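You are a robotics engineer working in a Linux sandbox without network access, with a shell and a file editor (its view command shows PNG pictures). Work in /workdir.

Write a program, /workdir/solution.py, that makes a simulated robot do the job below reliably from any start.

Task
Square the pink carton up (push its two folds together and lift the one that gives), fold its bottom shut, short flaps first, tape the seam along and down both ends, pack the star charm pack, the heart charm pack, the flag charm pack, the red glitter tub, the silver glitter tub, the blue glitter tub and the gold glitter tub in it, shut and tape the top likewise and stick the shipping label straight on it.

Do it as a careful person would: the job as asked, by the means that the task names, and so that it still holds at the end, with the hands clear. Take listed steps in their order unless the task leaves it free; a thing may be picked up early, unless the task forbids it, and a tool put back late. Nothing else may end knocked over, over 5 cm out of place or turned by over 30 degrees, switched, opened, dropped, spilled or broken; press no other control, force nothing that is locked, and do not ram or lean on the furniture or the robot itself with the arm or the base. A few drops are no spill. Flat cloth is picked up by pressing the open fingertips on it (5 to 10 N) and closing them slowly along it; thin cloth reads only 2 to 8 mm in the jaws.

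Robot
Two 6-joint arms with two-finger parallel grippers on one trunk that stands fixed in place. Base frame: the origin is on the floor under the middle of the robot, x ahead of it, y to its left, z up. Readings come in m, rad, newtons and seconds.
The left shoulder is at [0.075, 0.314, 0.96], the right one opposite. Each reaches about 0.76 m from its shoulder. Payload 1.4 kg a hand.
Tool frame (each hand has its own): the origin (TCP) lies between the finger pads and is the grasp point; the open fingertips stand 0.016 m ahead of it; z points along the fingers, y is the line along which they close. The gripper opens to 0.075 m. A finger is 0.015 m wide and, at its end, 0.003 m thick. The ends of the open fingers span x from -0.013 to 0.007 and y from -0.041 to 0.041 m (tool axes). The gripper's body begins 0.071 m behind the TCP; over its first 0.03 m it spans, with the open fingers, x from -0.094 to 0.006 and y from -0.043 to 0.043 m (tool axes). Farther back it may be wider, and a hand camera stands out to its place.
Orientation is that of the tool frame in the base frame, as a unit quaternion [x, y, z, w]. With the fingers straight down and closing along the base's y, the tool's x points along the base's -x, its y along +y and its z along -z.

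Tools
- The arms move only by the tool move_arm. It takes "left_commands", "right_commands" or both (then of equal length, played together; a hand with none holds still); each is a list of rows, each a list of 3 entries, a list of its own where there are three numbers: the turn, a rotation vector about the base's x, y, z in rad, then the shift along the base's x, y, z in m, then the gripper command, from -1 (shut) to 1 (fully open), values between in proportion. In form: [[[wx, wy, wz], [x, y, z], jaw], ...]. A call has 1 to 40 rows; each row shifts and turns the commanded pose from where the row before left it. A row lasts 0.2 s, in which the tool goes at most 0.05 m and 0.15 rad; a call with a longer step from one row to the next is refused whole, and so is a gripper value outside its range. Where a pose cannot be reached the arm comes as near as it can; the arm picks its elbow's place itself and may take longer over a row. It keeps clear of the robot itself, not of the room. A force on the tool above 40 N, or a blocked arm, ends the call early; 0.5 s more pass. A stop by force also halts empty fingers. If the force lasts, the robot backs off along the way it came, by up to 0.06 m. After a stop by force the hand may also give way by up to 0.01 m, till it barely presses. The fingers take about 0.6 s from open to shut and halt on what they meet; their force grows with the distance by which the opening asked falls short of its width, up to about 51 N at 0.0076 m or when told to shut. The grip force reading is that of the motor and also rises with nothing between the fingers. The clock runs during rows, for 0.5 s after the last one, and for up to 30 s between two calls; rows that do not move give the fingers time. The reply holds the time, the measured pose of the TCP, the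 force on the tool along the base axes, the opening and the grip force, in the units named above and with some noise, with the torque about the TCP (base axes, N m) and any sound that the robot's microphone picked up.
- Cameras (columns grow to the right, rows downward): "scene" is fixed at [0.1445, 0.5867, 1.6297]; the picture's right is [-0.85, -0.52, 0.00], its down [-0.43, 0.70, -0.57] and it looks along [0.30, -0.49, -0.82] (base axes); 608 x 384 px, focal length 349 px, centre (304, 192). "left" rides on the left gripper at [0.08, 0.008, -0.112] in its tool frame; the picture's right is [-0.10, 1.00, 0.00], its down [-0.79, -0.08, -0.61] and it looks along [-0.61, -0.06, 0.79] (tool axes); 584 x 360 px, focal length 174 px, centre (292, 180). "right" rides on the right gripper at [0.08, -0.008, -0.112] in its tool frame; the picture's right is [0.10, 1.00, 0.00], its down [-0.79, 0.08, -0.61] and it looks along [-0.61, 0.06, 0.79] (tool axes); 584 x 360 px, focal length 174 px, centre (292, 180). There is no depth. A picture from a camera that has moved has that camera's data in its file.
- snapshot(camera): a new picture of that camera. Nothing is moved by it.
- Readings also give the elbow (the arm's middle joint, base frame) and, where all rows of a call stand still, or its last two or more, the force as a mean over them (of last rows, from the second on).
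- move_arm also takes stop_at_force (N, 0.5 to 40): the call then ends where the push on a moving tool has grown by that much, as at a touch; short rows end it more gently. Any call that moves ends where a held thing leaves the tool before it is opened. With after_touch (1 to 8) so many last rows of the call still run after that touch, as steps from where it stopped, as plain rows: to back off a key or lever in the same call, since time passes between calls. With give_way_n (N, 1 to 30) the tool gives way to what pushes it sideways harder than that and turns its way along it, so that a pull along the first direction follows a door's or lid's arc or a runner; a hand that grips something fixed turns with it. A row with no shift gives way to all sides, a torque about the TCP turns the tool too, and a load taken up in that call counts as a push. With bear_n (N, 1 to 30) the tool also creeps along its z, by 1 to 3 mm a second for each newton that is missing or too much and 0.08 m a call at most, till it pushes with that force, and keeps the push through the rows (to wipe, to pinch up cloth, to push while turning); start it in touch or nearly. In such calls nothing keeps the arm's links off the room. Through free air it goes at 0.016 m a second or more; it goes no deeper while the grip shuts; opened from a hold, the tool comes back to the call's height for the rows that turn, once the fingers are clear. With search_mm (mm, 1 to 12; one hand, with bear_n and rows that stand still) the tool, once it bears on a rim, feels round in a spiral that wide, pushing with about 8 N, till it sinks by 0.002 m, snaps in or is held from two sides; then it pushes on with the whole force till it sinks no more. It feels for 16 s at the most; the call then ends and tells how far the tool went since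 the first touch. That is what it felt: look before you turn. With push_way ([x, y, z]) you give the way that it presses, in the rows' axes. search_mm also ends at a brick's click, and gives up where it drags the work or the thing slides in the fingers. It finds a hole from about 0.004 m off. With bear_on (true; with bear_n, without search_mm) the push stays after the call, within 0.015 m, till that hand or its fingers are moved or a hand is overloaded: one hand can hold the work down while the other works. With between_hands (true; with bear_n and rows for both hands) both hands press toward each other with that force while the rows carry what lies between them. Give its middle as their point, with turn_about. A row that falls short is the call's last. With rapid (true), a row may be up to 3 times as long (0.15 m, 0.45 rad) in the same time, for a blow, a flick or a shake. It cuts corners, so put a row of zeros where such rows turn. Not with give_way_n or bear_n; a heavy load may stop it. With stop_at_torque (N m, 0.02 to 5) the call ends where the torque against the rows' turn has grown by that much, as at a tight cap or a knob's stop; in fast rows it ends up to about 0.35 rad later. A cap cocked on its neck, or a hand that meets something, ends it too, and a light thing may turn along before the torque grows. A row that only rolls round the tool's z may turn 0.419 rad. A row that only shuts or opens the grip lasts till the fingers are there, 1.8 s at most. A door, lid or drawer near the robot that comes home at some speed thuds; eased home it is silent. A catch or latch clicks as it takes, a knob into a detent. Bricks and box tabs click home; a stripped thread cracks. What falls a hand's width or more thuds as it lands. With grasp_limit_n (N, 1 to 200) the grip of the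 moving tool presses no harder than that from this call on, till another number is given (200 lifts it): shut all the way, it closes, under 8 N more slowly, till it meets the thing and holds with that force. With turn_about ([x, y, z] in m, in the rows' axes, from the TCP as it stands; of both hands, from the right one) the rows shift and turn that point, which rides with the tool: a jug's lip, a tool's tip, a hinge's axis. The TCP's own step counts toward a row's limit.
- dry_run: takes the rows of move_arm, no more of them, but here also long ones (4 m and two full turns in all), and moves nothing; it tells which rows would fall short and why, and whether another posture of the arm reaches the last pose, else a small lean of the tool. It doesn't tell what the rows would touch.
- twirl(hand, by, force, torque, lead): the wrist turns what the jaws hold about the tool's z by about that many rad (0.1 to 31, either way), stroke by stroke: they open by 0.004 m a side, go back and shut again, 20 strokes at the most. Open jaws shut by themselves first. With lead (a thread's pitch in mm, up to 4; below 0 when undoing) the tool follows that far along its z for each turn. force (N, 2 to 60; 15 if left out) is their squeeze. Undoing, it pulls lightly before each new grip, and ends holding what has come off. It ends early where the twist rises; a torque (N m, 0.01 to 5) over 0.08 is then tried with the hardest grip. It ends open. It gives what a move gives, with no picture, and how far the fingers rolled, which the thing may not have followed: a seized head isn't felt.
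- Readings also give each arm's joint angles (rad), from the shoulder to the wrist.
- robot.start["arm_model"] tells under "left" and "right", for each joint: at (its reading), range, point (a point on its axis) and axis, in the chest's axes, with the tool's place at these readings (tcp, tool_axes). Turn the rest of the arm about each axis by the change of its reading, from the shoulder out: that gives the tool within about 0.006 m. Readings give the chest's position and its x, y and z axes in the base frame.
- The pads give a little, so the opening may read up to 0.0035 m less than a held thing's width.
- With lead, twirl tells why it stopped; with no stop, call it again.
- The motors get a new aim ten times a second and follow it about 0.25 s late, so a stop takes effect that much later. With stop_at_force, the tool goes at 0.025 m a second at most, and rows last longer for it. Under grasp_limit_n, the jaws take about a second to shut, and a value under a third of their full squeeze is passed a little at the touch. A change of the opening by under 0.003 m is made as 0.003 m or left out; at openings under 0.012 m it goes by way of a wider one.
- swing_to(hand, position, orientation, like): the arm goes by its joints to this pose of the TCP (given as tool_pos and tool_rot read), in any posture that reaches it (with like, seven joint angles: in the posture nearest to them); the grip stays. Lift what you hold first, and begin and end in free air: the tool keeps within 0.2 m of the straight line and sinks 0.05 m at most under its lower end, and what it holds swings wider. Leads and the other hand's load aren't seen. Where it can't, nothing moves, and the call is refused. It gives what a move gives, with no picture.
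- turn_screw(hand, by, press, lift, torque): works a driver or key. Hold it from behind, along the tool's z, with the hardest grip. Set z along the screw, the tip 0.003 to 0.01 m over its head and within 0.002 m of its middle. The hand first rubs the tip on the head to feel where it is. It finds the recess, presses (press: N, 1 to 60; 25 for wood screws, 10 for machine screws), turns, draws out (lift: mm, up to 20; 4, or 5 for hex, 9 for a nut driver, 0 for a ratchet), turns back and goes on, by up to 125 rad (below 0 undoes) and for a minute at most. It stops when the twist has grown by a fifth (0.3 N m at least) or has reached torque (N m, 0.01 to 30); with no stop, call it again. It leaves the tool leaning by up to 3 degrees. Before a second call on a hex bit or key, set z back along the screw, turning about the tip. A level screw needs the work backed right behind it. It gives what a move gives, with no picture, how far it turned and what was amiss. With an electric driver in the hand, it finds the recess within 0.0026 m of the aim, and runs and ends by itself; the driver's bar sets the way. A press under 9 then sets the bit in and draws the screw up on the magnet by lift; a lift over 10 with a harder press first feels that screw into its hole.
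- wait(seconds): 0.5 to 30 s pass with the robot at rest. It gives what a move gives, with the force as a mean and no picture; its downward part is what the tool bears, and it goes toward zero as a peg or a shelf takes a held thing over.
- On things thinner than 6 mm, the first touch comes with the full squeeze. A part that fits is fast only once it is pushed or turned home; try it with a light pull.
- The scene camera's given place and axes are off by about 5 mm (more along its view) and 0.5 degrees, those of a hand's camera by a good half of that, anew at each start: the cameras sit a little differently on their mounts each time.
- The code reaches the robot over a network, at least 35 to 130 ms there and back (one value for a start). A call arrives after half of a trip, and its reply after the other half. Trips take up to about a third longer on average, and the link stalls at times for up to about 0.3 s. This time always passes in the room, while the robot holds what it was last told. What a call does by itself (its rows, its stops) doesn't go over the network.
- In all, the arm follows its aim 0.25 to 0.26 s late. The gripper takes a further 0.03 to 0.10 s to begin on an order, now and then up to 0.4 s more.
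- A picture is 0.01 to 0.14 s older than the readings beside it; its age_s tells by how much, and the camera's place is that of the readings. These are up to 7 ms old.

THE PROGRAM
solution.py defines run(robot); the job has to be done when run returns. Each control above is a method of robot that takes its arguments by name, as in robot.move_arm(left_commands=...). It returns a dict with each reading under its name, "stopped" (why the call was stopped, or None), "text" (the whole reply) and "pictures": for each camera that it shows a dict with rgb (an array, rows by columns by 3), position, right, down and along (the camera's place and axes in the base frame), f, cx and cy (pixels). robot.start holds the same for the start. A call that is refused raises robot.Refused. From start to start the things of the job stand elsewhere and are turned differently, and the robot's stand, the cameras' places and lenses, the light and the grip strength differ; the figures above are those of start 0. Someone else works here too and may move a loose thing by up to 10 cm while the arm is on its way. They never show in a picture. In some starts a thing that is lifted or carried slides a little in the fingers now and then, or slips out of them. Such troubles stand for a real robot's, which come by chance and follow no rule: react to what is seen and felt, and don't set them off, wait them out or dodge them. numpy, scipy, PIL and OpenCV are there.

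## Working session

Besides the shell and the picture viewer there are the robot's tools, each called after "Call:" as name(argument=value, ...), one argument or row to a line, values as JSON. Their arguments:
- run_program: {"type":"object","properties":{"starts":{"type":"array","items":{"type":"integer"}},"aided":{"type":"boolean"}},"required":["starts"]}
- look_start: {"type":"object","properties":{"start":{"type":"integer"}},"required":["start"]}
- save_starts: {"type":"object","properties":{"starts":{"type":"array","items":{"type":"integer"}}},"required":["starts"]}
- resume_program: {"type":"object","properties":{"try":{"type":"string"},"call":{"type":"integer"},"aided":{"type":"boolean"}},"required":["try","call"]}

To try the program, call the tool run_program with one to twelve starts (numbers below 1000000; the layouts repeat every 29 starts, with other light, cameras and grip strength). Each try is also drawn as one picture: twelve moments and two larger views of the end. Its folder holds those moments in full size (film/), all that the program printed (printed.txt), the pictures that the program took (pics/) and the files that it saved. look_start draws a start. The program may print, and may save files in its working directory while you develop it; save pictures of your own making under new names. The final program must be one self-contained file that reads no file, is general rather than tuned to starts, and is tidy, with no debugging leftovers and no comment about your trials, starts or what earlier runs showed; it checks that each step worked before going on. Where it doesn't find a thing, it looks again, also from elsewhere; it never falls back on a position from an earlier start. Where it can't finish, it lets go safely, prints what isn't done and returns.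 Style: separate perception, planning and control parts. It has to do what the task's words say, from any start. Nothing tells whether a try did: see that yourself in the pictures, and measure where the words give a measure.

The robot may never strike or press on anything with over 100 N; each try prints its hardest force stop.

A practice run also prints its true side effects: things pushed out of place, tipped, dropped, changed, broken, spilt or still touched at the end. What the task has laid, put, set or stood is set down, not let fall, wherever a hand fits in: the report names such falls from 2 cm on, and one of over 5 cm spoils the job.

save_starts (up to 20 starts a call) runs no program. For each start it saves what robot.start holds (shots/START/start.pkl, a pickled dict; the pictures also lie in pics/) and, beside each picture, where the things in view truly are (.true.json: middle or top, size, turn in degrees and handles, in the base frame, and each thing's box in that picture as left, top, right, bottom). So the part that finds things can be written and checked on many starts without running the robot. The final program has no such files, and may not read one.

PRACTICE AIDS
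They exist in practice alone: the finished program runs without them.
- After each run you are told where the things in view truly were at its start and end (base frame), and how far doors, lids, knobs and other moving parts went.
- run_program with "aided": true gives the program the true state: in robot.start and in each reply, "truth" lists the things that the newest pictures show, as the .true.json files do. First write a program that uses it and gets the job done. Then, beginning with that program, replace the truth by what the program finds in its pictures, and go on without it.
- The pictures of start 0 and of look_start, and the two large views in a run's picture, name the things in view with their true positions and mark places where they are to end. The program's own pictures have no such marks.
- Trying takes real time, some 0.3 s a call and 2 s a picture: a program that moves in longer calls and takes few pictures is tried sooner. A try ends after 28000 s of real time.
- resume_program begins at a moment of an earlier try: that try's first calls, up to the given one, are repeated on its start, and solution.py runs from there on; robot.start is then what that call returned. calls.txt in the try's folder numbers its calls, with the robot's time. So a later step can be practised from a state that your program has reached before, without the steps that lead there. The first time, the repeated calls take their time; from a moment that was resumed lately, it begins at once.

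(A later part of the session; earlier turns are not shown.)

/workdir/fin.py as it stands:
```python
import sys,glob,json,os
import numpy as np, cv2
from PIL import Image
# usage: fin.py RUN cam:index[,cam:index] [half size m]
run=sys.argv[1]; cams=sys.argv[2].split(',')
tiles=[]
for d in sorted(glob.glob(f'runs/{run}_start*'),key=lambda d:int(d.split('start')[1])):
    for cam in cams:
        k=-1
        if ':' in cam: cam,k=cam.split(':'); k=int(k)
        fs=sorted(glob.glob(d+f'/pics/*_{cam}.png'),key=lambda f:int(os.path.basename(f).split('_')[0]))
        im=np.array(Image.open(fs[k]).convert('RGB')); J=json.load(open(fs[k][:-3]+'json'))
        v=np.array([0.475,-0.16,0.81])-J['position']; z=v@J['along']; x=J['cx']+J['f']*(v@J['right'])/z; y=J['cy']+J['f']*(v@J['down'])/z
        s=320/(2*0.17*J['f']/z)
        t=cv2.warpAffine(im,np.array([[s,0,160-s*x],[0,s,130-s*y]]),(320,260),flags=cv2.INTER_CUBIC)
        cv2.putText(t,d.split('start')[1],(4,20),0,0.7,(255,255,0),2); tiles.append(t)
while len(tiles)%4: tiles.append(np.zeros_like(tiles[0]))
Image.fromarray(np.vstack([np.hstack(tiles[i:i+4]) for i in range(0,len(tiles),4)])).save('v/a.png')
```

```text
truly, at the end (base frame, m): pink carton middle [0.494, -0.085, 0.792], turned -36.0 degrees; shipping label middle [0.471, -0.115, 0.845], turned -127.0 degrees; ball of twine middle [0.45, 0.3, 0.775], turned 40.0 degrees; pink carton back wall middle [0.404, -0.209, 0.792], turned to 90.3 degrees (shut 90.0, open 0.0); pink carton back top flap middle [0.426, -0.178, 0.843], turned to 90.2 degrees (shut 90.0, open 0.0); pink carton right top flap middle [0.508, -0.191, 0.839], turned to 89.9 degrees (shut 90.0, open 0.0); blue tape gun middle [0.507, -0.573, 0.769], turned 10.0 degrees; pink carton left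 top flap middle [0.39, -0.103, 0.839], turned to 89.9 degrees (shut 90.0, open 0.0); pink carton right wall middle [0.539, -0.213, 0.792], turned to 89.7 degrees (shut 90.0, open 0.0); pink carton front top flap middle [0.472, -0.116, 0.843], turned to 90.2 degrees (shut 90.0, open 0.0); pink carton left wall middle [0.359, -0.081, 0.792], turned to 89.7 degrees (shut 90.0, open 0.0); ball of twine middle [0.66, 0.27, 0.775], turned 0.0 degrees; pen pot middle [0.44, -0.795, 0.789], turned 0.0 degrees; carton leaflet middle [0.714, -0.28, 0.887], turned -90.0 degrees
truly, parts that move: pink carton left bottom flap turns from 90 (shut) to 0 (open) degrees: 0 at the start, 0 to 128.8 on the way, 89.7 at the end; pink carton front bottom flap turns from 90 (shut) to 0 (open) degrees: 0 at the start, -9.5 to 90.3 on the way, 89.9 at the end; pink carton left wall turns from 90 (shut) to 0 (open) degrees: 2 at the start, 2 to 135.1 on the way, 89.7 at the end; pink carton left top flap turns from 90 (shut) to 0 (open) degrees: 0 at the start, -52.8 to 121.7 on the way, 89.9 at the end; pink carton back bottom flap turns from 90 (shut) to 0 (open) degrees: 0 at the start, -37.9 to 90.3 on the way, 90 at the end; pink carton front top flap turns from 90 (shut) to 0 (open) degrees: 0 at the start, 0 to 90.3 on the way, 90.2 at the end; pink carton back wall turns from 90 (shut) to 0 (open) degrees: 178 at the start, 45 to 178 on the way, 90.3 at the end; pink carton back top flap turns from 90 (shut) to 0 (open) degrees: 0 at the start, -40.7 to 90.3 on the way, 90.2 at the end

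start 160: the program ran to its end; ended at 1172 s after 872 calls; force stops 0; side effects: none; picture: runs/077_start160/film.png
truly, at the start (base frame, m): pink carton middle [0.444, -0.24, 0.742], turned -88.0 degrees; star charm pack middle [0.513, 0.076, 0.753], turned 114.0 degrees; pink carton inside top [0.399, -0.241, 0.818], turned -88.0 degrees; heart charm pack middle [0.407, -0.071, 0.753], turned -123.0 degrees; flag charm pack middle [0.388, 0.041, 0.753], turned -167.0 degrees; red glitter tub middle [0.561, -0.004, 0.758], turned 148.0 degrees; silver glitter tub middle [0.6, 0.116, 0.758], turned -47.0 degrees; blue glitter tub middle [0.385, 0.121, 0.758], turned 19.0 degrees; gold glitter tub middle [0.467, 0.003, 0.758], turned 99.0 degrees; shipping label middle [0.691, 0.058, 0.815], turned -104.0 degrees; pink carton left bottom flap middle [0.358, -0.208, 0.748], turned to 0.0 degrees (shut 90.0, open 0.0); pink carton front bottom flap middle [0.355, -0.243, 0.742], turned to 0.0 degrees (shut 90.0, open 0.0); pink carton left wall middle [0.443, -0.205, 0.748], turned to 2.0 degrees (shut 90.0, open 0.0); pink carton left top flap middle [0.527, -0.202, 0.748], turned to 0.0 degrees (shut 90.0, open 0.0); pink carton back bottom flap middle [0.36, -0.393, 0.751], turned to 0.0 degrees (shut 90.0, open 0.0); pink carton front top flap middle [0.533, -0.237, 0.742], turned to 0.0 degrees (shut 90.0, open 0.0)
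truly, at the end (base frame, m): pink carton middle [0.554, -0.095, 0.792], turned -41.0 degrees; shipping label middle [0.533, -0.123, 0.845], turned -131.0 degrees; pink carton back wall middle [0.454, -0.211, 0.792], turned to 90.4 degrees (shut 90.0, open 0.0); pink carton back top flap middle [0.479, -0.183, 0.843], turned to 90.1 degrees (shut 90.0, open 0.0); ball of twine middle [0.5, 0.25, 0.775], turned 40.0 degrees; pink carton right top flap middle [0.56, -0.201, 0.839], turned to 89.8 degrees (shut 90.0, open 0.0); pink carton left top flap middle [0.449, -0.105, 0.839], turned to 89.8 degrees (shut 90.0, open 0.0); pink carton right wall middle [0.589, -0.226, 0.792], turned to 89.6 degrees (shut 90.0, open 0.0); pink carton front top flap middle [0.529, -0.124, 0.843], turned to 90.1 degrees (shut 90.0, open 0.0); blue tape gun middle [0.535, -0.649, 0.769], turned 9.0 degrees; pink carton left wall middle [0.42, -0.08, 0.792], turned to 89.6 degrees (shut 90.0, open 0.0)
truly, parts that move: pink carton left bottom flap turns from 90 (shut) to 0 (open) degrees: 0 at the start, 0 to 130.4 on the way, 89.7 at the end; pink carton front bottom flap turns from 90 (shut) to 0 (open) degrees: 0 at the start, -11.1 to 90.3 on the way, 90 at the end; pink carton left wall turns from 90 (shut) to 0 (open) degrees: 2 at the start, 2 to 135.1 on the way, 89.6 at the end; pink carton left top flap turns from 90 (shut) to 0 (open) degrees: 0 at the start, -60.8 to 128.7 on the way, 89.8 at the end; pink carton back bottom flap turns from 90 (shut) to 0 (open) degrees: 0 at the start, -38.2 to 90.3 on the way, 90 at the end; pink carton front top flap turns from 90 (shut) to 0 (open) degrees: 0 at the start, -1.3 to 90.3 on the way, 90.1 at the end; pink carton right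 bottom flap turns from 90 (shut) to 0 (open) degrees: -0 at the start, -0 to 136.6 on the way, 89.7 at the end; pink carton back wall turns from 90 (shut) to 0 (open) degrees: 178 at the start, 45 to 178 on the way, 90.4 at the end

start 163: the program ran to its end; ended at 1050 s after 739 calls; force stops 0; side effects: none; picture: runs/077_start163/film.png
truly, at the start (base frame, m): pink carton middle [0.405, -0.112, 0.742], turned -87.0 degrees; star charm pack middle [0.525, 0.22, 0.753], turned -68.0 degrees; pink carton inside top [0.36, -0.115, 0.818], turned -87.0 degrees; heart charm pack middle [0.604, 0.268, 0.753], turned -3.0 degrees; flag charm pack middle [0.523, 0.114, 0.753], turned -113.0 degrees; red glitter tub middle [0.372, 0.06, 0.758], turned -109.0 degrees; silver glitter tub middle [0.337, 0.155, 0.758], turned -97.0 degrees; blue glitter tub middle [0.434, 0.19, 0.758], turned 41.0 degrees; gold glitter tub middle [0.445, 0.117, 0.758], turned -51.0 degrees; shipping label middle [0.642, 0.135, 0.815], turned -107.0 degrees; pink carton left bottom flap middle [0.318, -0.082, 0.748], turned to 0.0 degrees (shut 90.0, open 0.0); pink carton front bottom flap middle [0.316, -0.117, 0.742], turned to 0.0 degrees (shut 90.0, open 0.0); pink carton left wall middle [0.403, -0.077, 0.748], turned to 2.0 degrees (shut 90.0, open 0.0); ball of twine middle [0.45, 0.4, 0.775], turned 40.0 degrees; pink carton back bottom flap middle [0.325, -0.267, 0.751], turned to 0.0 degrees (shut 90.0, open 0.0); pink carton left top flap middle [0.487, -0.072, 0.748], turned to 0.0 degrees (shut 90.0, open 0.0)
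truly, at the end (base frame, m): pink carton middle [0.501, -0.085, 0.792], turned -38.0 degrees; shipping label middle [0.478, -0.113, 0.845], turned -129.0 degrees; pink carton back wall middle [0.407, -0.207, 0.792], turned to 90.4 degrees (shut 90.0, open 0.0); pink carton back top flap middle [0.431, -0.177, 0.843], turned to 90.1 degrees (shut 90.0, open 0.0); blue tape gun middle [0.503, -0.518, 0.769], turned 2.0 degrees; pink carton right top flap middle [0.512, -0.191, 0.839], turned to 89.8 degrees (shut 90.0, open 0.0); pink carton left top flap middle [0.396, -0.101, 0.839], turned to 89.8 degrees (shut 90.0, open 0.0); pen pot middle [0.44, -0.695, 0.789], turned 0.0 degrees; pink carton right wall middle [0.542, -0.215, 0.792], turned to 89.6 degrees (shut 90.0, open 0.0); pink carton front top flap middle [0.478, -0.115, 0.843], turned to 90.1 degrees (shut 90.0, open 0.0); pink carton left wall middle [0.366, -0.077, 0.792], turned to 89.6 degrees (shut 90.0, open 0.0); ball of twine middle [0.66, 0.37, 0.775], turned 0.0 degrees
truly, parts that move: pink carton left bottom flap turns from 90 (shut) to 0 (open) degrees: 0 at the start, 0 to 126.7 on the way, 89.7 at the end; pink carton front bottom flap turns from 90 (shut) to 0 (open) degrees: 0 at the start, -10.1 to 90.3 on the way, 90 at the end; pink carton left wall turns from 90 (shut) to 0 (open) degrees: 2 at the start, 2 to 135.1 on the way, 89.6 at the end; pink carton back bottom flap turns from 90 (shut) to 0 (open) degrees: 0 at the start, -37.3 to 90.3 on the way, 90 at the end; pink carton left top flap turns from 90 (shut) to 0 (open) degrees: 0 at the start, -53.6 to 124.3 on the way, 89.8 at the end; pink carton right bottom flap turns from 90 (shut) to 0 (open) degrees: -0 at the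 start, -0 to 137.5 on the way, 89.7 at the end; pink carton right wall turns from 90 (shut) to 0 (open) degrees: 2 at the start, 2 to 135.1 on the way, 89.6 at the end; pink carton back wall turns from 90 (shut) to 0 (open) degrees: 178 at the start, 45 to 178 on the way, 90.4 at the end

start 166: the program ran to its end; ended at 1241 s after 829 calls; force stops 4, the hardest at 53 N; side effects: none; picture: runs/077_start166/film.png
truly, at the start (base frame, m): pink carton middle [0.494, -0.222, 0.742], turned -84.0 degrees; star charm pack middle [0.555, 0.092, 0.753], turned -170.0 degrees; pink carton inside top [0.45, -0.227, 0.818], turned -84.0 degrees; heart charm pack middle [0.447, 0.185, 0.753], turned 92.0 degrees; flag charm pack middle [0.645, 0.196, 0.753], turned -161.0 degrees; red glitter tub middle [0.563, -0.052, 0.758], turned 58.0 degrees; silver glitter tub middle [0.449, 0.033, 0.758], turned 130.0 degrees; blue glitter tub middle [0.532, 0.162, 0.758], turned -114.0 degrees; gold glitter tub middle [0.437, -0.048, 0.758], turned 106.0 degrees; shipping label middle [0.721, 0.043, 0.815], turned -101.0 degrees; pink carton left bottom flap middle [0.406, -0.197, 0.748], turned to 0.0 degrees (shut 90.0, open 0.0); pink carton front bottom flap middle [0.406, -0.232, 0.742], turned to 0.0 degrees (shut 90.0, open 0.0); pink carton left wall middle [0.49, -0.187, 0.748], turned to 2.0 degrees (shut 90.0, open 0.0); pink carton left top flap middle [0.575, -0.178, 0.748], turned to 0.0 degrees (shut 90.0, open 0.0); pink carton back bottom flap middle [0.423, -0.381, 0.751], turned to 0.0 degrees (shut 90.0, open 0.0); pink carton front top flap middle [0.582, -0.212, 0.742], turned to 0.0 degrees (shut 90.0, open 0.0)
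truly, at the end (base frame, m): pink carton middle [0.639, -0.159, 0.792], turned -105.0 degrees; star charm pack middle [0.621, -0.088, 0.76], turned -117.0 degrees; pink carton inside top [0.565, -0.139, 0.748], turned -105.0 degrees; heart charm pack middle [0.58, -0.213, 0.76], turned -3.0 degrees; flag charm pack middle [0.603, -0.151, 0.757], turned 88.0 degrees; red glitter tub middle [0.562, -0.059, 0.765], turned 147.0 degrees; silver glitter tub middle [0.519, -0.221, 0.765], turned -169.0 degrees; blue glitter tub middle [0.543, -0.114, 0.763], turned -102.0 degrees; gold glitter tub middle [0.542, -0.155, 0.763], turned 79.0 degrees; shipping label middle [0.721, 0.043, 0.815], turned -101.0 degrees; pink carton right top flap middle [0.535, -0.255, 0.877], turned to -6.8 degrees (shut 90.0, open 0.0); blue tape gun middle [0.52, -0.554, 0.769], turned 35.0 degrees; pink carton right wall middle [0.536, -0.25, 0.792], turned to 87.9 degrees (shut 90.0, open 0.0); ball of twine middle [0.55, 0.3, 0.775], turned 40.0 degrees; pink carton back top flap middle [0.478, -0.123, 0.88], turned to -17.1 degrees (shut 90.0, open 0.0); pink carton right bottom flap middle [0.544, -0.213, 0.745], turned to 89.7 degrees (shut 90.0, open 0.0)
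truly, parts that move: pink carton left bottom flap turns from 90 (shut) to 0 (open) degrees: 0 at the start, 0 to 135.7 on the way, 89.7 at the end; pink carton front bottom flap turns from 90 (shut) to 0 (open) degrees: 0 at the start, -12.7 to 90.3 on the way, 90.1 at the end; pink carton left wall turns from 90 (shut) to 0 (open) degrees: 2 at the start, 2 to 135.1 on the way, 87.9 at the end; pink carton left top flap turns from 90 (shut) to 0 (open) degrees: 0 at the start, -65.7 to 2.5 on the way, -8.4 at the end; pink carton back bottom flap turns from 90 (shut) to 0 (open) degrees: 0 at the start, -38.2 to 90.3 on the way, 90 at the end; pink carton front top flap turns from 90 (shut) to 0 (open) degrees: 0 at the start, 0 to 5.1 on the way, 2.9 at the end; pink carton right bottom flap turns from 90 (shut) to 0 (open) degrees: -0 at the start, -0 to 137.2 on the way, 89.7 at the end; pink carton back wall turns from 90 (shut) to 0 (open) degrees: 178 at the start, 45 to 178 on the way, 92.1 at the end
Trying again to tape the bottom: the tape tore on the way.
Trying again to lay the carton on its side: the arm was stopped: stopped in row 25 (right hand): the arm was blocked; the commanded pose is now the measured one.
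Trying again to fold the top's short flaps: the arm was stopped: stopped in row 2 (left hand): the force on the tool passed its limit at 40 N (the readings are from after the stop); the commanded pose is now the measured one.
Trying again to fold the top's short flaps: the arm was stopped: stopped in row 2 (right hand): the force on the tool passed its limit at 42 N (the readings are from after the stop); the commanded pose is now the measured one.
Trying again to fold the top's short flaps: the arm was stopped: stopped in row 2 (right hand): the force on the tool passed its limit at 51 N (the readings are from after the stop); the commanded pose is now the measured one.
Giving up: the arm was stopped: stopped in row 2 (right hand): the force on the tool passed its limit at 53 N (the readings are from after the stop); the commanded pose is now the measured one. Not done: fold the top's short flaps; start the top's first long flap; fold the top's long flaps; tape the top; put the gun back; stick the label on; smooth the label down.

start 168: the program ran to its end; ended at 1151 s after 811 calls; force stops 0; side effects: none; picture: runs/077_start168/film.png
truly, at the start (base frame, m): pink carton middle [0.528, -0.268, 0.742], turned -86.0 degrees; star charm pack middle [0.479, -0.019, 0.753], turned -6.0 degrees; pink carton inside top [0.483, -0.271, 0.818], turned -86.0 degrees; heart charm pack middle [0.518, 0.147, 0.753], turned -83.0 degrees; flag charm pack middle [0.576, -0.036, 0.753], turned 52.0 degrees; red glitter tub middle [0.42, 0.046, 0.758], turned 178.0 degrees; silver glitter tub middle [0.401, 0.179, 0.758], turned 171.0 degrees; blue glitter tub middle [0.706, 0.114, 0.758], turned 48.0 degrees; gold glitter tub middle [0.592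, 0.168, 0.758], turned 105.0 degrees; shipping label middle [0.681, -0.002, 0.815], turned -94.0 degrees; pink carton left bottom flap middle [0.44, -0.239, 0.748], turned to 0.0 degrees (shut 90.0, open 0.0); pink carton front bottom flap middle [0.439, -0.274, 0.742], turned to 0.0 degrees (shut 90.0, open 0.0); pink carton left wall middle [0.525, -0.233, 0.748], turned to 2.0 degrees (shut 90.0, open 0.0); pink carton back bottom flap middle [0.449, -0.424, 0.751], turned to 0.0 degrees (shut 90.0, open 0.0); pink carton left top flap middle [0.61, -0.228, 0.748], turned to 0.0 degrees (shut 90.0, open 0.0); ball of twine middle [0.5, 0.25, 0.775], turned 40.0 degrees
truly, at the end (base frame, m): pink carton middle [0.553, -0.097, 0.792], turned -41.0 degrees; shipping label middle [0.525, -0.128, 0.845], turned -131.0 degrees; pink carton back wall middle [0.452, -0.213, 0.792], turned to 90.2 degrees (shut 90.0, open 0.0); pink carton back top flap middle [0.477, -0.184, 0.843], turned to 90.2 degrees (shut 90.0, open 0.0); ball of twine middle [0.5, 0.25, 0.775], turned 40.0 degrees; pink carton left top flap middle [0.447, -0.106, 0.839], turned to 89.9 degrees (shut 90.0, open 0.0); pink carton front top flap middle [0.528, -0.126, 0.843], turned to 90.2 degrees (shut 90.0, open 0.0); blue tape gun middle [0.544, -0.633, 0.769], turned 11.0 degrees; pink carton left wall middle [0.419, -0.081, 0.792], turned to 89.8 degrees (shut 90.0, open 0.0)
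truly, parts that move: pink carton left bottom flap turns from 90 (shut) to 0 (open) degrees: 0 at the start, 0 to 128.2 on the way, 89.7 at the end; pink carton front bottom flap turns from 90 (shut) to 0 (open) degrees: 0 at the start, -5.3 to 90.3 on the way, 90 at the end; pink carton left wall turns from 90 (shut) to 0 (open) degrees: 2 at the start, 2 to 135.1 on the way, 89.8 at the end; pink carton back bottom flap turns from 90 (shut) to 0 (open) degrees: 0 at the start, -38.8 to 90.3 on the way, 90 at the end; pink carton left top flap turns from 90 (shut) to 0 (open) degrees: 0 at the start, -63.1 to 123 on the way, 89.9 at the end; pink carton back wall turns from 90 (shut) to 0 (open) degrees: 178 at the start, 45 to 178 on the way, 90.2 at the end; pink carton back top flap turns from 90 (shut) to 0 (open) degrees: 0 at the start, -40.6 to 90.3 on the way, 90.2 at the end; pink carton front top flap turns from 90 (shut) to 0 (open) degrees: 0 at the start, 0 to 90.3 on the way, 90.2 at the end

start 171: the program ran to its end; ended at 1037 s after 738 calls; force stops 0; side effects: none; picture: runs/077_start171/film.png
truly, at the start (base frame, m): pink carton middle [0.422, -0.236, 0.742], turned -95.0 degrees; star charm pack middle [0.538, 0.072, 0.753], turned 72.0 degrees; pink carton inside top [0.378, -0.233, 0.818], turned -95.0 degrees; heart charm pack middle [0.342, 0.181, 0.753], turned 33.0 degrees; flag charm pack middle [0.498, -0.05, 0.753], turned -58.0 degrees; red glitter tub middle [0.387, -0.07, 0.758], turned -65.0 degrees; silver glitter tub middle [0.427, 0.143, 0.758], turned 117.0 degrees; blue glitter tub middle [0.426, 0.064, 0.758], turned -142.0 degrees; gold glitter tub middle [0.338, 0.041, 0.758], turned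 -59.0 degrees; shipping label middle [0.64, 0.049, 0.815], turned -95.0 degrees; pink carton left bottom flap middle [0.34, -0.194, 0.748], turned to 0.0 degrees (shut 90.0, open 0.0); pink carton front bottom flap middle [0.334, -0.229, 0.742], turned to 0.0 degrees (shut 90.0, open 0.0); pink carton left wall middle [0.425, -0.201, 0.748], turned to 2.0 degrees (shut 90.0, open 0.0); pink carton back bottom flap middle [0.321, -0.378, 0.751], turned to 0.0 degrees (shut 90.0, open 0.0); ball of twine middle [0.45, 0.25, 0.775], turned 40.0 degrees; pink carton left top flap middle [0.51, -0.208, 0.748], turned to 0.0 degrees (shut 90.0, open 0.0)
truly, at the end (base frame, m): pink carton middle [0.51, -0.089, 0.792], turned -39.0 degrees; shipping label middle [0.486, -0.118, 0.845], turned -130.0 degrees; ball of twine middle [0.45, 0.25, 0.775], turned 40.0 degrees; pink carton back wall middle [0.414, -0.208, 0.792], turned to 90.5 degrees (shut 90.0, open 0.0); pink carton back top flap middle [0.438, -0.179, 0.843], turned to 90.1 degrees (shut 90.0, open 0.0); blue tape gun middle [0.481, -0.583, 0.769], turned 4.0 degrees; pink carton left top flap middle [0.405, -0.102, 0.839], turned to 89.8 degrees (shut 90.0, open 0.0); pink carton right wall middle [0.549, -0.219, 0.792], turned to 89.5 degrees (shut 90.0, open 0.0); pink carton front top flap middle [0.486, -0.118, 0.843], turned to 90.1 degrees (shut 90.0, open 0.0); pink carton left wall middle [0.376, -0.078, 0.792], turned to 89.5 degrees (shut 90.0, open 0.0); carton leaflet middle [0.716, -0.322, 0.887], turned -91.0 degrees
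truly, parts that move: pink carton left bottom flap turns from 90 (shut) to 0 (open) degrees: 0 at the start, 0 to 130.1 on the way, 89.7 at the end; pink carton front bottom flap turns from 90 (shut) to 0 (open) degrees: 0 at the start, -10.7 to 90.3 on the way, 89.9 at the end; pink carton left wall turns from 90 (shut) to 0 (open) degrees: 2 at the start, 2 to 135.1 on the way, 89.5 at the end; pink carton back bottom flap turns from 90 (shut) to 0 (open) degrees: 0 at the start, -38.4 to 90.3 on the way, 90 at the end; pink carton left top flap turns from 90 (shut) to 0 (open) degrees: 0 at the start, -55.9 to 123.6 on the way, 89.8 at the end; pink carton right bottom flap turns from 90 (shut) to 0 (open) degrees: -0 at the start, -0 to 136.8 on the way, 89.7 at the end; pink carton back wall turns from 90 (shut) to 0 (open) degrees: 178 at the start, 45 to 178 on the way, 90.5 at the end; pink carton right wall turns from 90 (shut) to 0 (open) degrees: 2 at the start, 2 to 135.1 on the way, 89.5 at the end
```

```bash
cd /workdir; python3 fin.py 077 left; cat tw.sh; cat runs/077_start166/printed.txt; head -5 runs/077_start166/calls.txt
```

```text
#!/bin/bash
# tw.sh RUN_startS from to [width]: log window
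awk -v a=$2 -v b=$3 '/^\[/{t=substr($1,2)+0} t>=a&&t<=b' runs/$1/printed.txt | sed -E "s/ [lrfb][bt]f=(90|89|88|87)//g; s/ [lrb]w=[0-9]*//g; s/lost gun \[[0-9, ]*\]/LG/; s/ t90//" | grep -v "^$" | cut -c1-${4:-170}
Trying again to tape the bottom: the tape tore on the way.
Trying again to lay the carton on its side: the arm was stopped: stopped in row 25 (right hand): the arm was blocked; the commanded pose is now the measured one.
Trying again to fold the top's short flaps: the arm was stopped: stopped in row 2 (left hand): the force on the tool passed its limit at 40 N (the readings are from after the stop); the commanded pose is now the measured one.
Trying again to fold the top's short flaps: the arm was stopped: stopped in row 2 (right hand): the force on the tool passed its limit at 42 N (the readings are from after the stop); the commanded pose is now the measured one.
Trying again to fold the top's short flaps: the arm was stopped: stopped in row 2 (right hand): the force on the tool passed its limit at 51 N (the readings are from after the stop); the commanded pose is now the measured one.
Giving up: the arm was stopped: stopped in row 2 (right hand): the force on the tool passed its limit at 53 N (the readings are from after the stop); the commanded pose is now the measured one. Not done: fold the top's short flaps; start the top's first long flap; fold the top's long flaps; tape the top; put the gun back; stick the label on; smooth the label down.
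1 2.4 s move_arm
2 3.2 s swing_to
3 4.0 s swing_to
4 4.1 s snapshot
5 9.2 s move_arm
```

View /workdir/v/a.png

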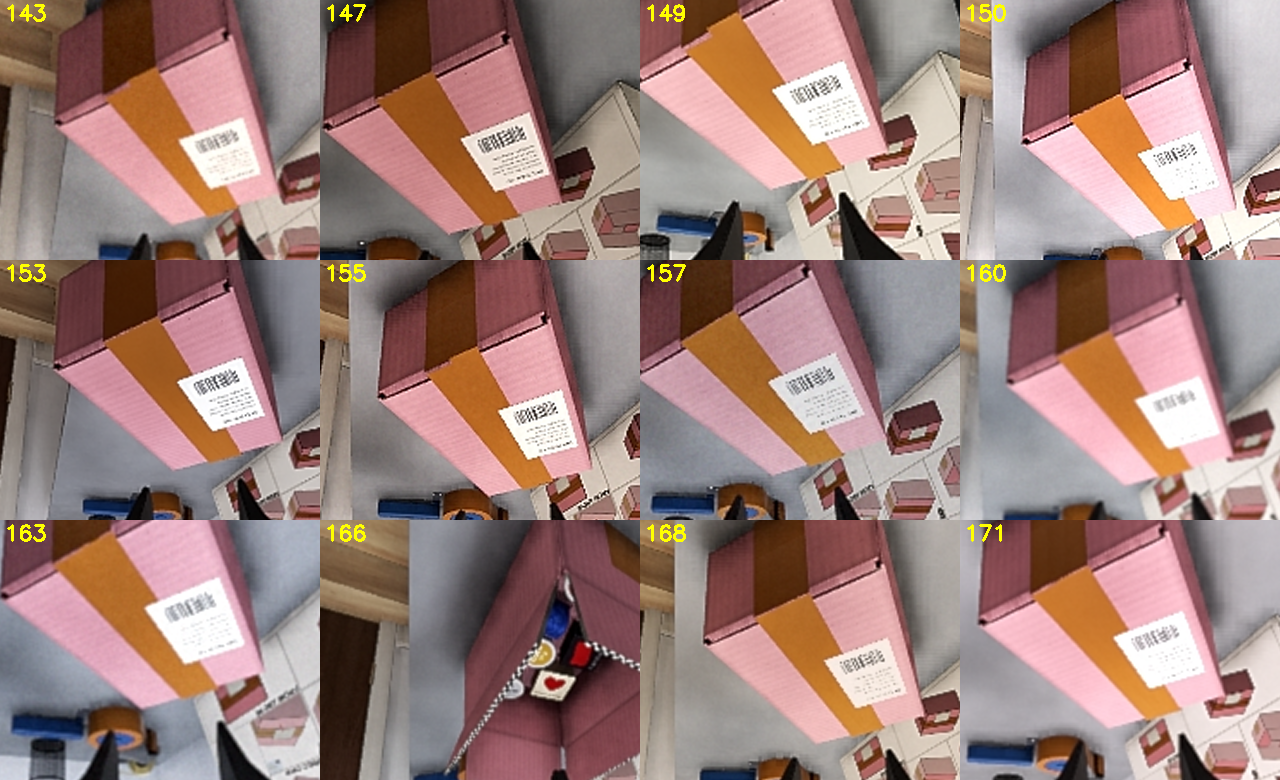

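View /workdir/runs/077_start166/film.png

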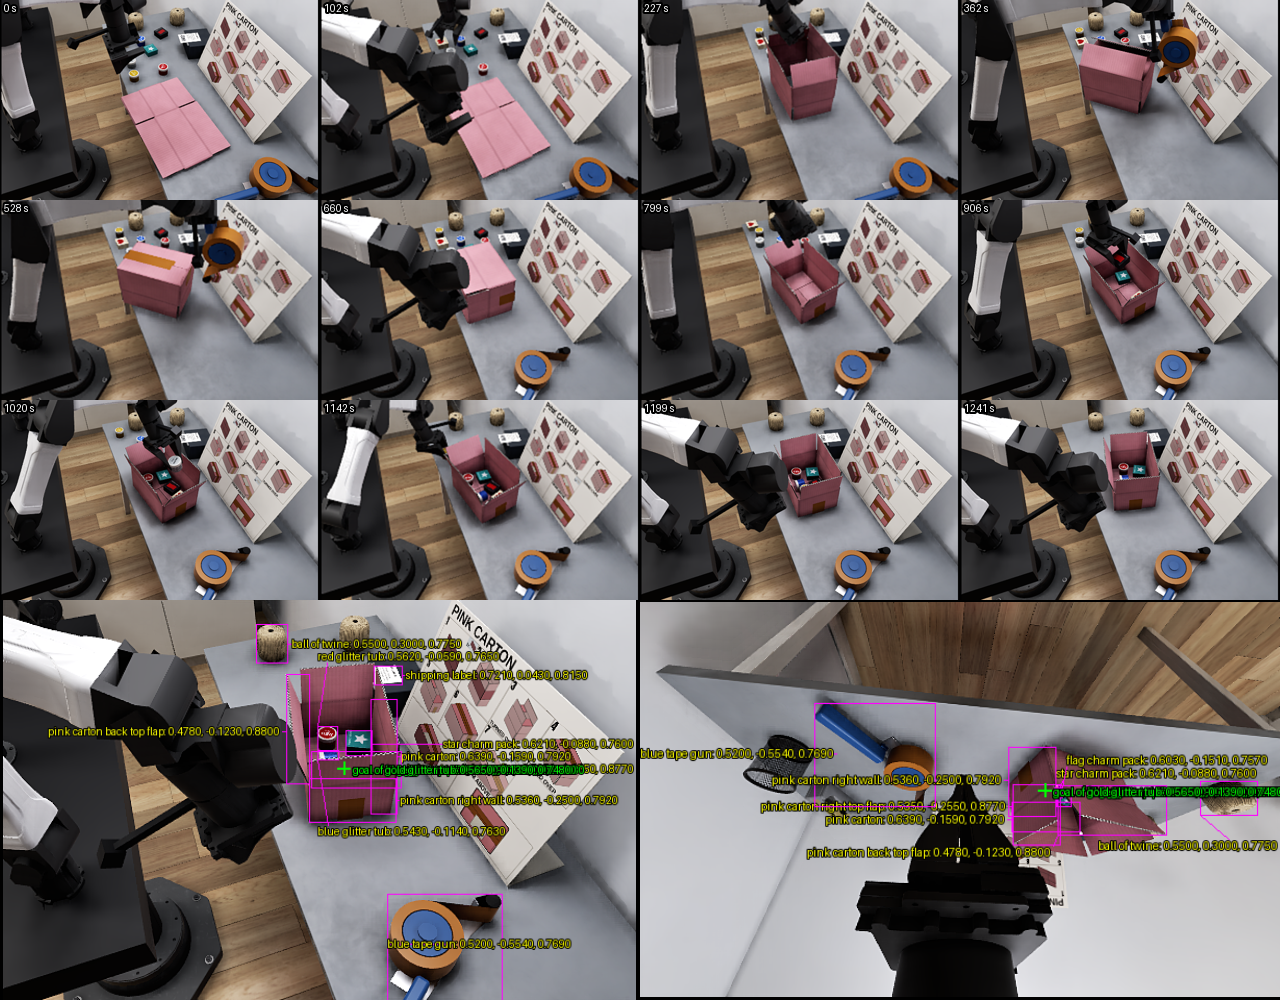

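```bash
cd /workdir && cat fin.py pv.py; ls runs/077_start143/ runs/077_start143/film; ls runs/077_start143/pics | grep png | tr '\n' ' ' | cut -c1-3000; cat prog/m_pack.py; cat prog/j_folds.py
```

```text
import sys,glob,json,os
import numpy as np, cv2
from PIL import Image
# usage: fin.py RUN cam:index[,cam:index] [half size m]
run=sys.argv[1]; cams=sys.argv[2].split(',')
tiles=[]
for d in sorted(glob.glob(f'runs/{run}_start*'),key=lambda d:int(d.split('start')[1])):
    for cam in cams:
        k=-1
        if ':' in cam: cam,k=cam.split(':'); k=int(k)
        fs=sorted(glob.glob(d+f'/pics/*_{cam}.png'),key=lambda f:int(os.path.basename(f).split('_')[0]))
        im=np.array(Image.open(fs[k]).convert('RGB')); J=json.load(open(fs[k][:-3]+'json'))
        v=np.array([0.475,-0.16,0.81])-J['position']; z=v@J['along']; x=J['cx']+J['f']*(v@J['right'])/z; y=J['cy']+J['f']*(v@J['down'])/z
        s=320/(2*0.17*J['f']/z)
        t=cv2.warpAffine(im,np.array([[s,0,160-s*x],[0,s,130-s*y]]),(320,260),flags=cv2.INTER_CUBIC)
        cv2.putText(t,d.split('start')[1],(4,20),0,0.7,(255,255,0),2); tiles.append(t)
while len(tiles)%4: tiles.append(np.zeros_like(tiles[0]))
Image.fromarray(np.vstack([np.hstack(tiles[i:i+4]) for i in range(0,len(tiles),4)])).save('v/a.png')
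import sys,numpy as np,cv2
from PIL import Image
# usage: pv.py cols run_start name..   (pictures of a try by their file names)
cols=int(sys.argv[1]); d=sys.argv[2]; T=[]
for n in sys.argv[3:]:
    n,*c=n.split(':'); f=f'runs/{d}/pics/{n}.png' if not n.startswith('film') else f'runs/{d}/{n}.png'
    im=np.array(Image.open(f).convert('RGB'))
    if c: x,y,w,h=map(int,c[0].split(',')); im=im[y:y+h,x:x+w]
    W=1280//cols; im=cv2.resize(im,(W,int(W*0.625)),interpolation=cv2.INTER_CUBIC); cv2.putText(im,n,(4,18),0,0.6,(255,255,0),2); T.append(im)
while len(T)%cols: T.append(np.zeros_like(T[0]))
Image.fromarray(np.vstack([np.hstack(T[i:i+cols]) for i in range(0,len(T),cols)])).save('v/a.png')
runs/077_start143/:
calls.txt
film
film.png
pics
printed.txt
solution.py

runs/077_start143/film:
00_0s.png
01_73s.png
02_183s.png
03_312s.png
04_443s.png
05_583s.png
06_696s.png
07_956s.png
08_1005s.png
09_1075s.png
10_1221s.png
11_1315s.png
000_left.png 000_right.png 000_scene.png 004_scene.png 007_left.png 009_left.png 012_left.png 014_left.png 017_left.png 019_left.png 022_left.png 024_left.png 027_left.png 029_left.png 033_right.png 036_right.png 038_right.png 041_right.png 044_right.png 046_right.png 049_right.png 051_right.png 054_right.png 059_left.png 073_left.png 077_scene.png 078_left.png 079_right.png 108_scene.png 109_left.png 110_right.png 112_scene.png 113_right.png 125_scene.png 126_left.png 127_right.png 139_scene.png 140_left.png 141_right.png 153_scene.png 154_left.png 155_right.png 170_scene.png 171_left.png 172_right.png 175_scene.png 176_left.png 177_right.png 204_scene.png 205_left.png 206_right.png 225_scene.png 226_left.png 227_right.png 230_right.png 244_right.png 246_right.png 255_right.png 257_scene.png 258_left.png 305_right.png 307_right.png 309_scene.png 310_left.png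 311_right.png 313_scene.png 314_left.png 315_right.png 324_scene.png 325_left.png 326_right.png 328_scene.png 329_left.png 330_right.png 349_scene.png 350_left.png 351_right.png 353_scene.png 354_right.png 364_scene.png 365_left.png 366_right.png 368_scene.png 369_left.png 370_right.png 379_scene.png 380_left.png 381_right.png 384_left.png 396_left.png 400_left.png 412_left.png 415_right.png 424_scene.png 425_right.png 435_left.png 448_left.png 451_left.png 458_scene.png 459_left.png 460_right.png 462_scene.png 463_left.png 464_right.png 466_scene.png 468_left.png 470_left.png 472_left.png 476_left.png 488_left.png 492_right.png 499_scene.png 500_right.png 510_left.png 523_left.png 526_right.png 533_scene.png 534_right.png 544_left.png 556_left.png 559_left.png 572_left.png 575_right.png 582_scene.png 583_right.png 593_left.png 605_left.png 608_right.png 616_scene.png 617_right.png 627_left.png 639_left.png 643_right.png 650_scene.png 651_right.png 661_left.png 673_left.png 677_right.png 684_scene.png 685_right.png 708_scene.png 709_left.png 710_right.png 713_scene.png 714_left.png 715_right.png 740_scene.png 741_left.png 742_right.png 760_scene.png 761_left.png 762_right.png 775_scene.png 777_right.png 779_right.png 781_right.png 784_right.png 787_right.png 800_right.png 802_right.png 810_right.png 812_scene.png 813_left.png 858_right.png 860_right.png 862_scene.png 863_left.png 864_right.png 876_scene.png 878_right.png 880_right.png 882_right.png 885_right.png 888_right.png 901_right.png 904_left.png 912_left.png 915_scene.png 916_right.png 936_scene.png 937_left.png 938_right.png 
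from l_tape import *

# ---------------------------------------------------------------------------------------------------------------------
# Control: packing
# ---------------------------------------------------------------------------------------------------------------------


class Packer(Worker):
    """Packs the goods with the right hand, to which the left one brings those that it can't take where they stand."""

    def __init__(self, rig, eyes, porter):
        super().__init__(rig, eyes)
        self.porter = porter

    def flare(self):
        """Bends both short flaps outward at once, which makes room for the hand."""
        rig, carton = self.rig, self.scene.carton
        starts = dict(zip(HANDS, (carton.angle("near"), carton.angle("far"))))
        ready = {hand: flaring(carton, hand, starts[hand], 0.014)[0] for hand in HANDS}
        self.go({hand: shifted(T, 0.045 * Z) for hand, T in ready.items()}, SHUT)
        self.eyes.check_unmoved(*HANDS)
        rig.track(ready, speed=0.1)
        for angle in (-8, -25, -42, -54, -60):
            rig.track({hand: flaring(carton, hand, min(angle, starts[hand])) for hand in HANDS}, speed=0.08)
        rig.relax()
        back = {hand: flaring(carton, hand, -25, 0.008)[0] for hand in HANDS}
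        rig.move({hand: [flaring(carton, hand, -42, 0.002)[0], T, shifted(T, 0.05 * Z)] for hand, T in back.items()}, speed=0.1)
        carton = self.eyes.carton(carton.folded(near=-27, far=-27), loose=SIDES)
        expect(max(carton.angle("near"), carton.angle("far")) < -17, "a short flap sprang back")

    def grasp(self, thing):
        return stowing_grasp(thing, self.scene.solids("table", thing.kind))

    def bring(self, kind, first):
        """Has a thing set down where the right hand can take it; for the first in turn that place is cleared if need be."""
        def handy(thing):
            return self.grasp(thing)[1]

        scene = self.scene
        if handy(scene.goods[kind]) < 0.3:
            self.porter.shift(kind, scene.handover(), [scene.carton.solid()], handy)
        if first and handy(scene.goods[kind]) < 0.08:
            self.porter.hand_over(kind, [scene.carton.solid()], handy)
        return handy(scene.goods[kind]) > 0.08

    def pack(self, count):
        """Packs the goods in their order till so many are in; one that can't be got at yet waits for the next."""
        scene = self.scene
        if scene.missing():
            self.eyes.goods(scene.missing())
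        while len(scene.packed) < count:
            waiting = [kind for kind in GOODS if kind in scene.goods]
            kind = next((kind for kind in waiting if self.bring(kind, kind == waiting[0])), None)
            self.stow(kind or max(waiting, key=lambda kind: self.grasp(scene.goods[kind])[1]))

    def stow(self, kind):
        rig, scene = self.rig, self.scene
        self.go({"left": REST["left"]})
        self.porter.take("right", kind, self.grasp)
        self.go({"right": Stowage.way(scene.carton, kind)[0]})
        scene.carton = self.eyes.glance("right") or self.eyes.carton(scene.carton, ["left"], lean=2)
        *way, down = Stowage.way(scene.carton, kind)
        for T in way:
            rig.track({"right": T}, speed=0.12)
        if self.settle("right", [blend(way[-1], down, 0.7)]) is None:
            rig.move({"right": down}, speed=0.04, hold=1)
        self.porter.unload()
        scene.packed += (kind,)
        rig.move({"right": jaw_for(rig.opening("right") + 0.01)}, hold=2)
        rig.move({"right": way[::-1]}, speed=0.12)
from i_carry import *

# ---------------------------------------------------------------------------------------------------------------------
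# Control: squaring the carton up, standing it and folding its flaps
# ---------------------------------------------------------------------------------------------------------------------


class Folder(Worker):
    """Works on the open carton. Short flaps are folded while it stands ACROSS the table, long ones at a SLANT."""

    def slide(self, goal):
        """Draws the flat carton over the table under the fingertips of both hands."""
        rig, carton = self.rig, self.scene.carton
        self.go({hand: sliding(carton, hand, 0.06) for hand in HANDS}, SHUT)
        rig.track({hand: sliding(carton, hand, 0.012) for hand in HANDS}, speed=0.1)
        rig.move({hand: (sliding(carton, hand), -5 * Z) for hand in HANDS}, speed=0.04)
        self.scene.becoming = (goal,)
        for share in (0.3, 0.65, 1.0):
            rig.track({hand: (sliding(partway(carton, goal, share), hand), -5 * Z) for hand in HANDS}, speed=0.06)
        rig.relax()
        rig.move({hand: sliding(goal, hand, 0.05) for hand in HANDS}, speed=0.1)
        self.eyes.carton(goal, lean=0)

    def squeeze(self, folds, left):
        """Pushes the flat carton's right fold till the left one is felt to meet the planted left fingers; returns their pose."""
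        rig, across = self.rig, folds.across
        right = shifted(rig.aim("right"), (rig.lag("right")[2] + 0.003) * Z + 0.022 * across)
        rig.move({"left": (left, -8 * Z), "right": [shifted(right, 0.002 * Z - 0.02 * across), right]}, speed=0.05)
        for _ in range(4):
            rig.move({"left": (left, -8 * (across + Z)), "right": (right, 8 * across)}, speed=0.05, hold=1)
            ahead = rig.lag("right") @ across
            if ahead < 0.004:
                break
            right = shifted(right, (ahead + 0.003) * across)
        left = rig.pose("left")
        folds.feel(rig.pose("right"))
        expect(abs(folds.hinge[0] + LONG / 2) < 0.036, "the fingers missed the carton's folds")
        rig.move({"left": (left, -20 * across - 10 * Z), "right": folds.lifting(2)}, speed=0.05)
        return left

    def square(self):
        if abs(self.scene.carton.lean) < 20:
            return
        if self.scene.carton.lean > 80 and apart(goal := squaring_place(self.scene), self.scene.carton):
            self.slide(goal)
        rig, carton = self.rig, self.scene.carton
        self.scene.becoming = tuple(replace(carton, lean=lean) for lean in (6.0, 35.0, 62.0))
        folds = Folds(carton)
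        left, right = folds.left(), folds.right()
        angles = [angle for angle in (7, 12, 20, 30, 45, 60, 75, 90, 100) if angle > 90 - carton.lean]
        flat = carton.lean > 80
        ready = shifted(right, HOVER) if flat else folds.lifting(90 - carton.lean, 0.05)[0]
        rig.move({"left": SHUT, "right": jaw_for(Folds.CRADLE)})
        self.go({"left": shifted(left, HOVER), "right": ready})
        self.eyes.check_unmoved(*HANDS)
        down = {"left": left, "right": right} if flat else {"left": left}
        rig.track({hand: shifted(T, 0.022 * Z) for hand, T in down.items()}, speed=0.12)
        rig.move({hand: shifted(T, 0.01 * Z) for hand, T in down.items()}, speed=0.04)
        expect(rig.touch_down(down, 0.024), "the fingers don't meet the table")
        left, inward = rig.pose("left"), -folds.across
        if flat:
            left = self.squeeze(folds, left)
        for first in range(0, len(angles), 2):
            lifts = [folds.lifting(angle) for angle in angles[first:first + 2]]
            rig.move({"left": [(left, -(push @ inward) * inward - 8 * Z) for _, push in lifts], "right": lifts}, speed=0.1)
        rig.move({"right": folds.lifting(108)})
        rig.relax("left")
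        rig.move({"left": [shifted(left, 0.012 * (Z - inward)), shifted(left, 0.08 * (Z - inward))]})
        rig.move({"right": [folds.lifting(angle) for angle in (120, 129, 135)]}, speed=0.1)
        rig.move({"right": [folds.lifting(120), folds.lifting(100)[0], shifted(folds.lifting(85)[0], 0.035 * (Z + inward))]}, speed=0.15)
        expect(abs(self.eyes.carton(replace(carton, lean=6.0), lean=15).lean) < 20, "the carton did not stay square")

    def stand(self):
        """Stands the lying carton up by a flap of the end that faces the robot."""
        rig, lying = self.rig, self.scene.carton
        if lying.standing:
            return
        before, around, bent = upper_flap_grip(lying)
        self.go({"left": REST["left"], "right": before}, OPEN)
        self.eyes.check_unmoved("right")
        rig.track({"right": around}, speed=0.1)
        rig.move({"right": [(blend(around, bent, 0.5), 0.0), (bent, SHUT)]}, speed=0.04)
        self.grip("right", SHUT, 0.0005, 0.008, "the carton's flap")
        rig.relax("right")
        goal = self.scene.stood(lying)
        self.scene.becoming = goal, replace(goal, place=lying.place), replace(lying, place=goal.place)
        raised, over, down = shifted(bent, 0.1 * Z), standing_grip(goal, 17, 0.03, 0.055), standing_grip(goal, 15, 0, 0.005)
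        rig.move({"right": raised}, speed=0.12)
        rig.track({"right": [frame((raised[:3, 3] + over[:3, 3]) / 2 + [-0.03, 0, 0.04], pointing(0, 30, -10)), over]})
        rig.move({"right": down}, speed=0.04, hold=1)
        self.let_go("right", 0.0, backed(down, 0.04))
        self.eyes.carton(goal, lean=12, loose=SIDES)

    def draw_back(self):
        """Draws the standing carton back to where it was stood, by the flap at the right hand's side."""
        rig, carton = self.rig, self.scene.carton
        stood = self.scene.stood(carton)
        goal = replace(carton, place=stood.place, yaw=stood.yaw)

        def pose(share, rise):
            return standing_grip(partway(carton, goal, share), -carton.angle("right"), 0, rise)

        self.go({"left": REST["left"], "right": backed(pose(0, 0.005), 0.055)}, 0.0)
        rig.track({"right": pose(0, 0.005)}, speed=0.1)
        self.grip("right", SHUT, 0.0005, 0.008, "the long flap")
        self.scene.becoming = (goal,)
        for share in (0.3, 0.65, 1, 1):
            rig.track({"right": pose(share, 0.008)}, speed=0.07, turn=0.4)
        self.let_go("right", 0.0, backed(pose(1, 0.005), 0.055))
        self.eyes.carton(goal, loose=goal.loose())

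    def ramp_down(self, side):
        """Starts a short flap off, bearing on it so steeply that the open carton neither slides nor folds flat."""
        rig, carton = self.rig, self.scene.carton
        start = max(0.0, carton.angle(side))
        ready = shifted(ramping(carton, side, start), 0.012 * Z + 0.004 * hinge_axes(carton, side)[0])
        self.go({"right": shifted(ready, 0.015 * Z)}, SHUT)
        rig.track({"right": ready})
        for angle in (12, 24, 35, 44, 52):
            rig.move({"right": (ramping(carton, side, max(angle, start)), -4 * Z)})
            rig.correct("right", gain=0.5)
        rig.relax("right")
        rig.move({"right": [ramping(carton, side, 35, 0.002), shifted(ramping(carton, side, 20, 0.006), 0.03 * Z)]}, speed=0.12)
        self.eyes.carton(carton.folded(**{side: 28.0}), loose=(side,))

    def fold_short_flaps(self):
        """Bends both short flaps far inward at once, so that they stay nearly shut."""
        rig, carton = self.rig, self.scene.carton
        if not carton.floored and min(carton.angle("near"), carton.angle("far")) < 18:
            for side in ("far", "near"):
                self.go({"left": REST["left"]})
                self.ramp_down(side)
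            carton = self.scene.carton
        starts = dict(zip(HANDS, (carton.angle("near"), carton.angle("far"))))
        self.scene.becoming = (carton.folded(near=65, far=65),)
        self.go({hand: overbending(carton, hand, starts[hand], 0.035) for hand in HANDS}, SHUT)
        rig.track({hand: overbending(carton, hand, starts[hand], 0.012) for hand in HANDS})
        for angle in (-15, 0, 15, 30, 45, 60, 75, 90, 105, 120, 132, 140)[:-1 if carton.floored else None]:
            if angle > min(starts.values()):
                rig.track({hand: overbending(carton, hand, max(angle, starts[hand] + 5)) for hand in HANDS})
        rig.relax()
        rig.move({hand: [overbending(carton, hand, *at) for at in ((115, 0.002), (80, 0.006), (50, 0.02), (20, 0.03))] for hand in HANDS},
                 speed=0.12)
        carton = self.eyes.carton(carton.folded(near=66, far=66), loose=SIDES)
        expect(min(carton.angle("near"), carton.angle("far")) > 52, "a short flap sprang back")

    def tuck(self, grip):
        """Bends the gripped left flap in over the short ones while the right hand holds these down."""
        rig, carton = self.rig, self.scene.carton
        start = carton.angle("near")
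        rig.track({"right": between_flaps(carton, start, 0.01)}, speed=0.12)
        for angle in (75, 88, 100, 100):
            rig.track({"right": (between_flaps(carton, max(angle, start)), -0.22 * max(angle - start, 0) * Z)}, speed=0.05)
        expect(rig.lag("right")[2] < 0.008, "the short flaps don't go down")
        for angle in (15, 30, 45):
            rig.track({"left": (grip.pose(carton, max(angle, carton.angle("left"))), -0.05 * angle * Z)})
        rig.relax("right")
        rig.move({"right": [between_flaps(carton, 100, 0.03), between_flaps(carton, 100, 0.14)]}, speed=0.15)
        self.go({"right": vantage("right", carton, self.scene.solids())})
        for angle in (58, 70):
            rig.track({"left": (grip.pose(carton, angle), -0.08 * angle * Z)})
        rig.relax("left")
        rig.move({"left": grip.pose(carton, 38)})

    def start_long_flap(self):
        """Gets the left flap in over the short ones, which it then holds by itself, and draws the carton to its slant by it."""
        if not FlapGrip(self.scene.carton).within_reach:
            self.draw_back()
        rig, carton = self.rig, self.scene.carton
        goal = replace(carton, place=self.scene.bench(), yaw=SLANT - 3).folded(left=32, near=86, far=86)
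        start, grip = carton.angle("left"), FlapGrip(carton)
        tucked = carton.loose() == HANDS and start > 22
        if tucked and abs(carton.yaw - goal.yaw) < 9:
            return
        right = vantage("right", carton, self.scene.solids()) if tucked else between_flaps(carton, 100, 0.14)
        self.go({"left": grip.pose(carton, start, 0.06)}, 0.2)
        self.go({"right": right}, OPEN)
        self.eyes.check_unmoved(*HANDS)
        rig.track({"left": grip.pose(carton, start)}, speed=0.1)
        rig.move({"left": grip.pose(carton, start)})
        self.grip("left", SHUT, 0.0005, 0.008, "the long flap")
        self.scene.becoming = replace(carton, flaps=goal.flaps), goal
        if not tucked:
            self.tuck(grip)
        for share in (0, 0.3, 0.65, 1, 1):
            rig.track({"left": shifted(grip.pose(partway(carton, goal, share), 38), 0.003 * Z)}, speed=0.07, turn=0.4)
        self.let_go("left", -0.3, grip.pose(goal, 38, 0.06))
        carton = self.eyes.carton(goal, loose=HANDS)
        expect(carton.angle("left") > 22, "the long flap did not go in over the short ones")
        expect(abs(carton.yaw - goal.yaw) < 9, "the carton did not turn")

    def fold_long_flaps(self):
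        """Presses both long flaps shut at once, from opposite sides; they then stay half shut."""
        rig, carton = self.rig, self.scene.carton
        starts = {side: carton.angle(side) - 3 for side in HANDS}
        self.scene.becoming = (carton.folded(left=42, right=42),)
        self.go({side: pressing(carton, side, starts[side], 0.035, 0.02) for side in HANDS}, SHUT)
        rig.track({side: pressing(carton, side, starts[side], 0.012) for side in HANDS})
        for left, against in ((38, 12), (48, 16), (60, 16), (74, 15), (86, 12), (93, 12)):
            angles = left, min(starts["right"] + against, 9)
            rig.track({side: (pressing(carton, side, max(angle, starts[side])), flap_push(carton, side, angle, starts[side]))
                       for side, angle in zip(HANDS, angles)})
        for angle in (10, 24, 40, 56, 70, 82, 93):
            push = flap_push(carton, "right", angle, starts["right"])
            rig.move({"left": (pressing(carton, "left", 93), -10 * Z - 0.6 * push * [1, 1, 0]),
                      "right": (pressing(carton, "right", max(angle, starts["right"])), push)})
            rig.correct("right")
        rig.relax()
        rig.move({side: [pressing(carton, side, *at) for at in ((70, 0.003), (48, 0.012), (35, 0.035))] for side in HANDS}, speed=0.1)
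        carton = self.eyes.carton(carton.folded(left=42, right=42, near=88, far=88), loose=HANDS)
        expect(min(carton.angle("left"), carton.angle("right")) > 34, "a long flap sprang back")

    def hold_shut(self):
        """Shuts both long flaps with the left fingers, which stay on them."""
        rig, carton = self.rig, self.scene.carton
        start = min(carton.angle("left"), carton.angle("right"), 80)
        self.go({"left": astride(carton, start, 0.04)[0]}, OPEN)
        rig.track({"left": astride(carton, start, 0.008)[0]}, speed=0.1)
        for angle in (55, 68, 80, 91):
            pose, opening = astride(carton, angle)
            rig.track({"left": (pose, jaw_for(opening), -11 * ramp(angle, start, 90) * Z)}, speed=0.05)
        self.scene.carton, self.scene.becoming = carton.folded(left=90, right=90, near=90, far=90), (carton,)
```

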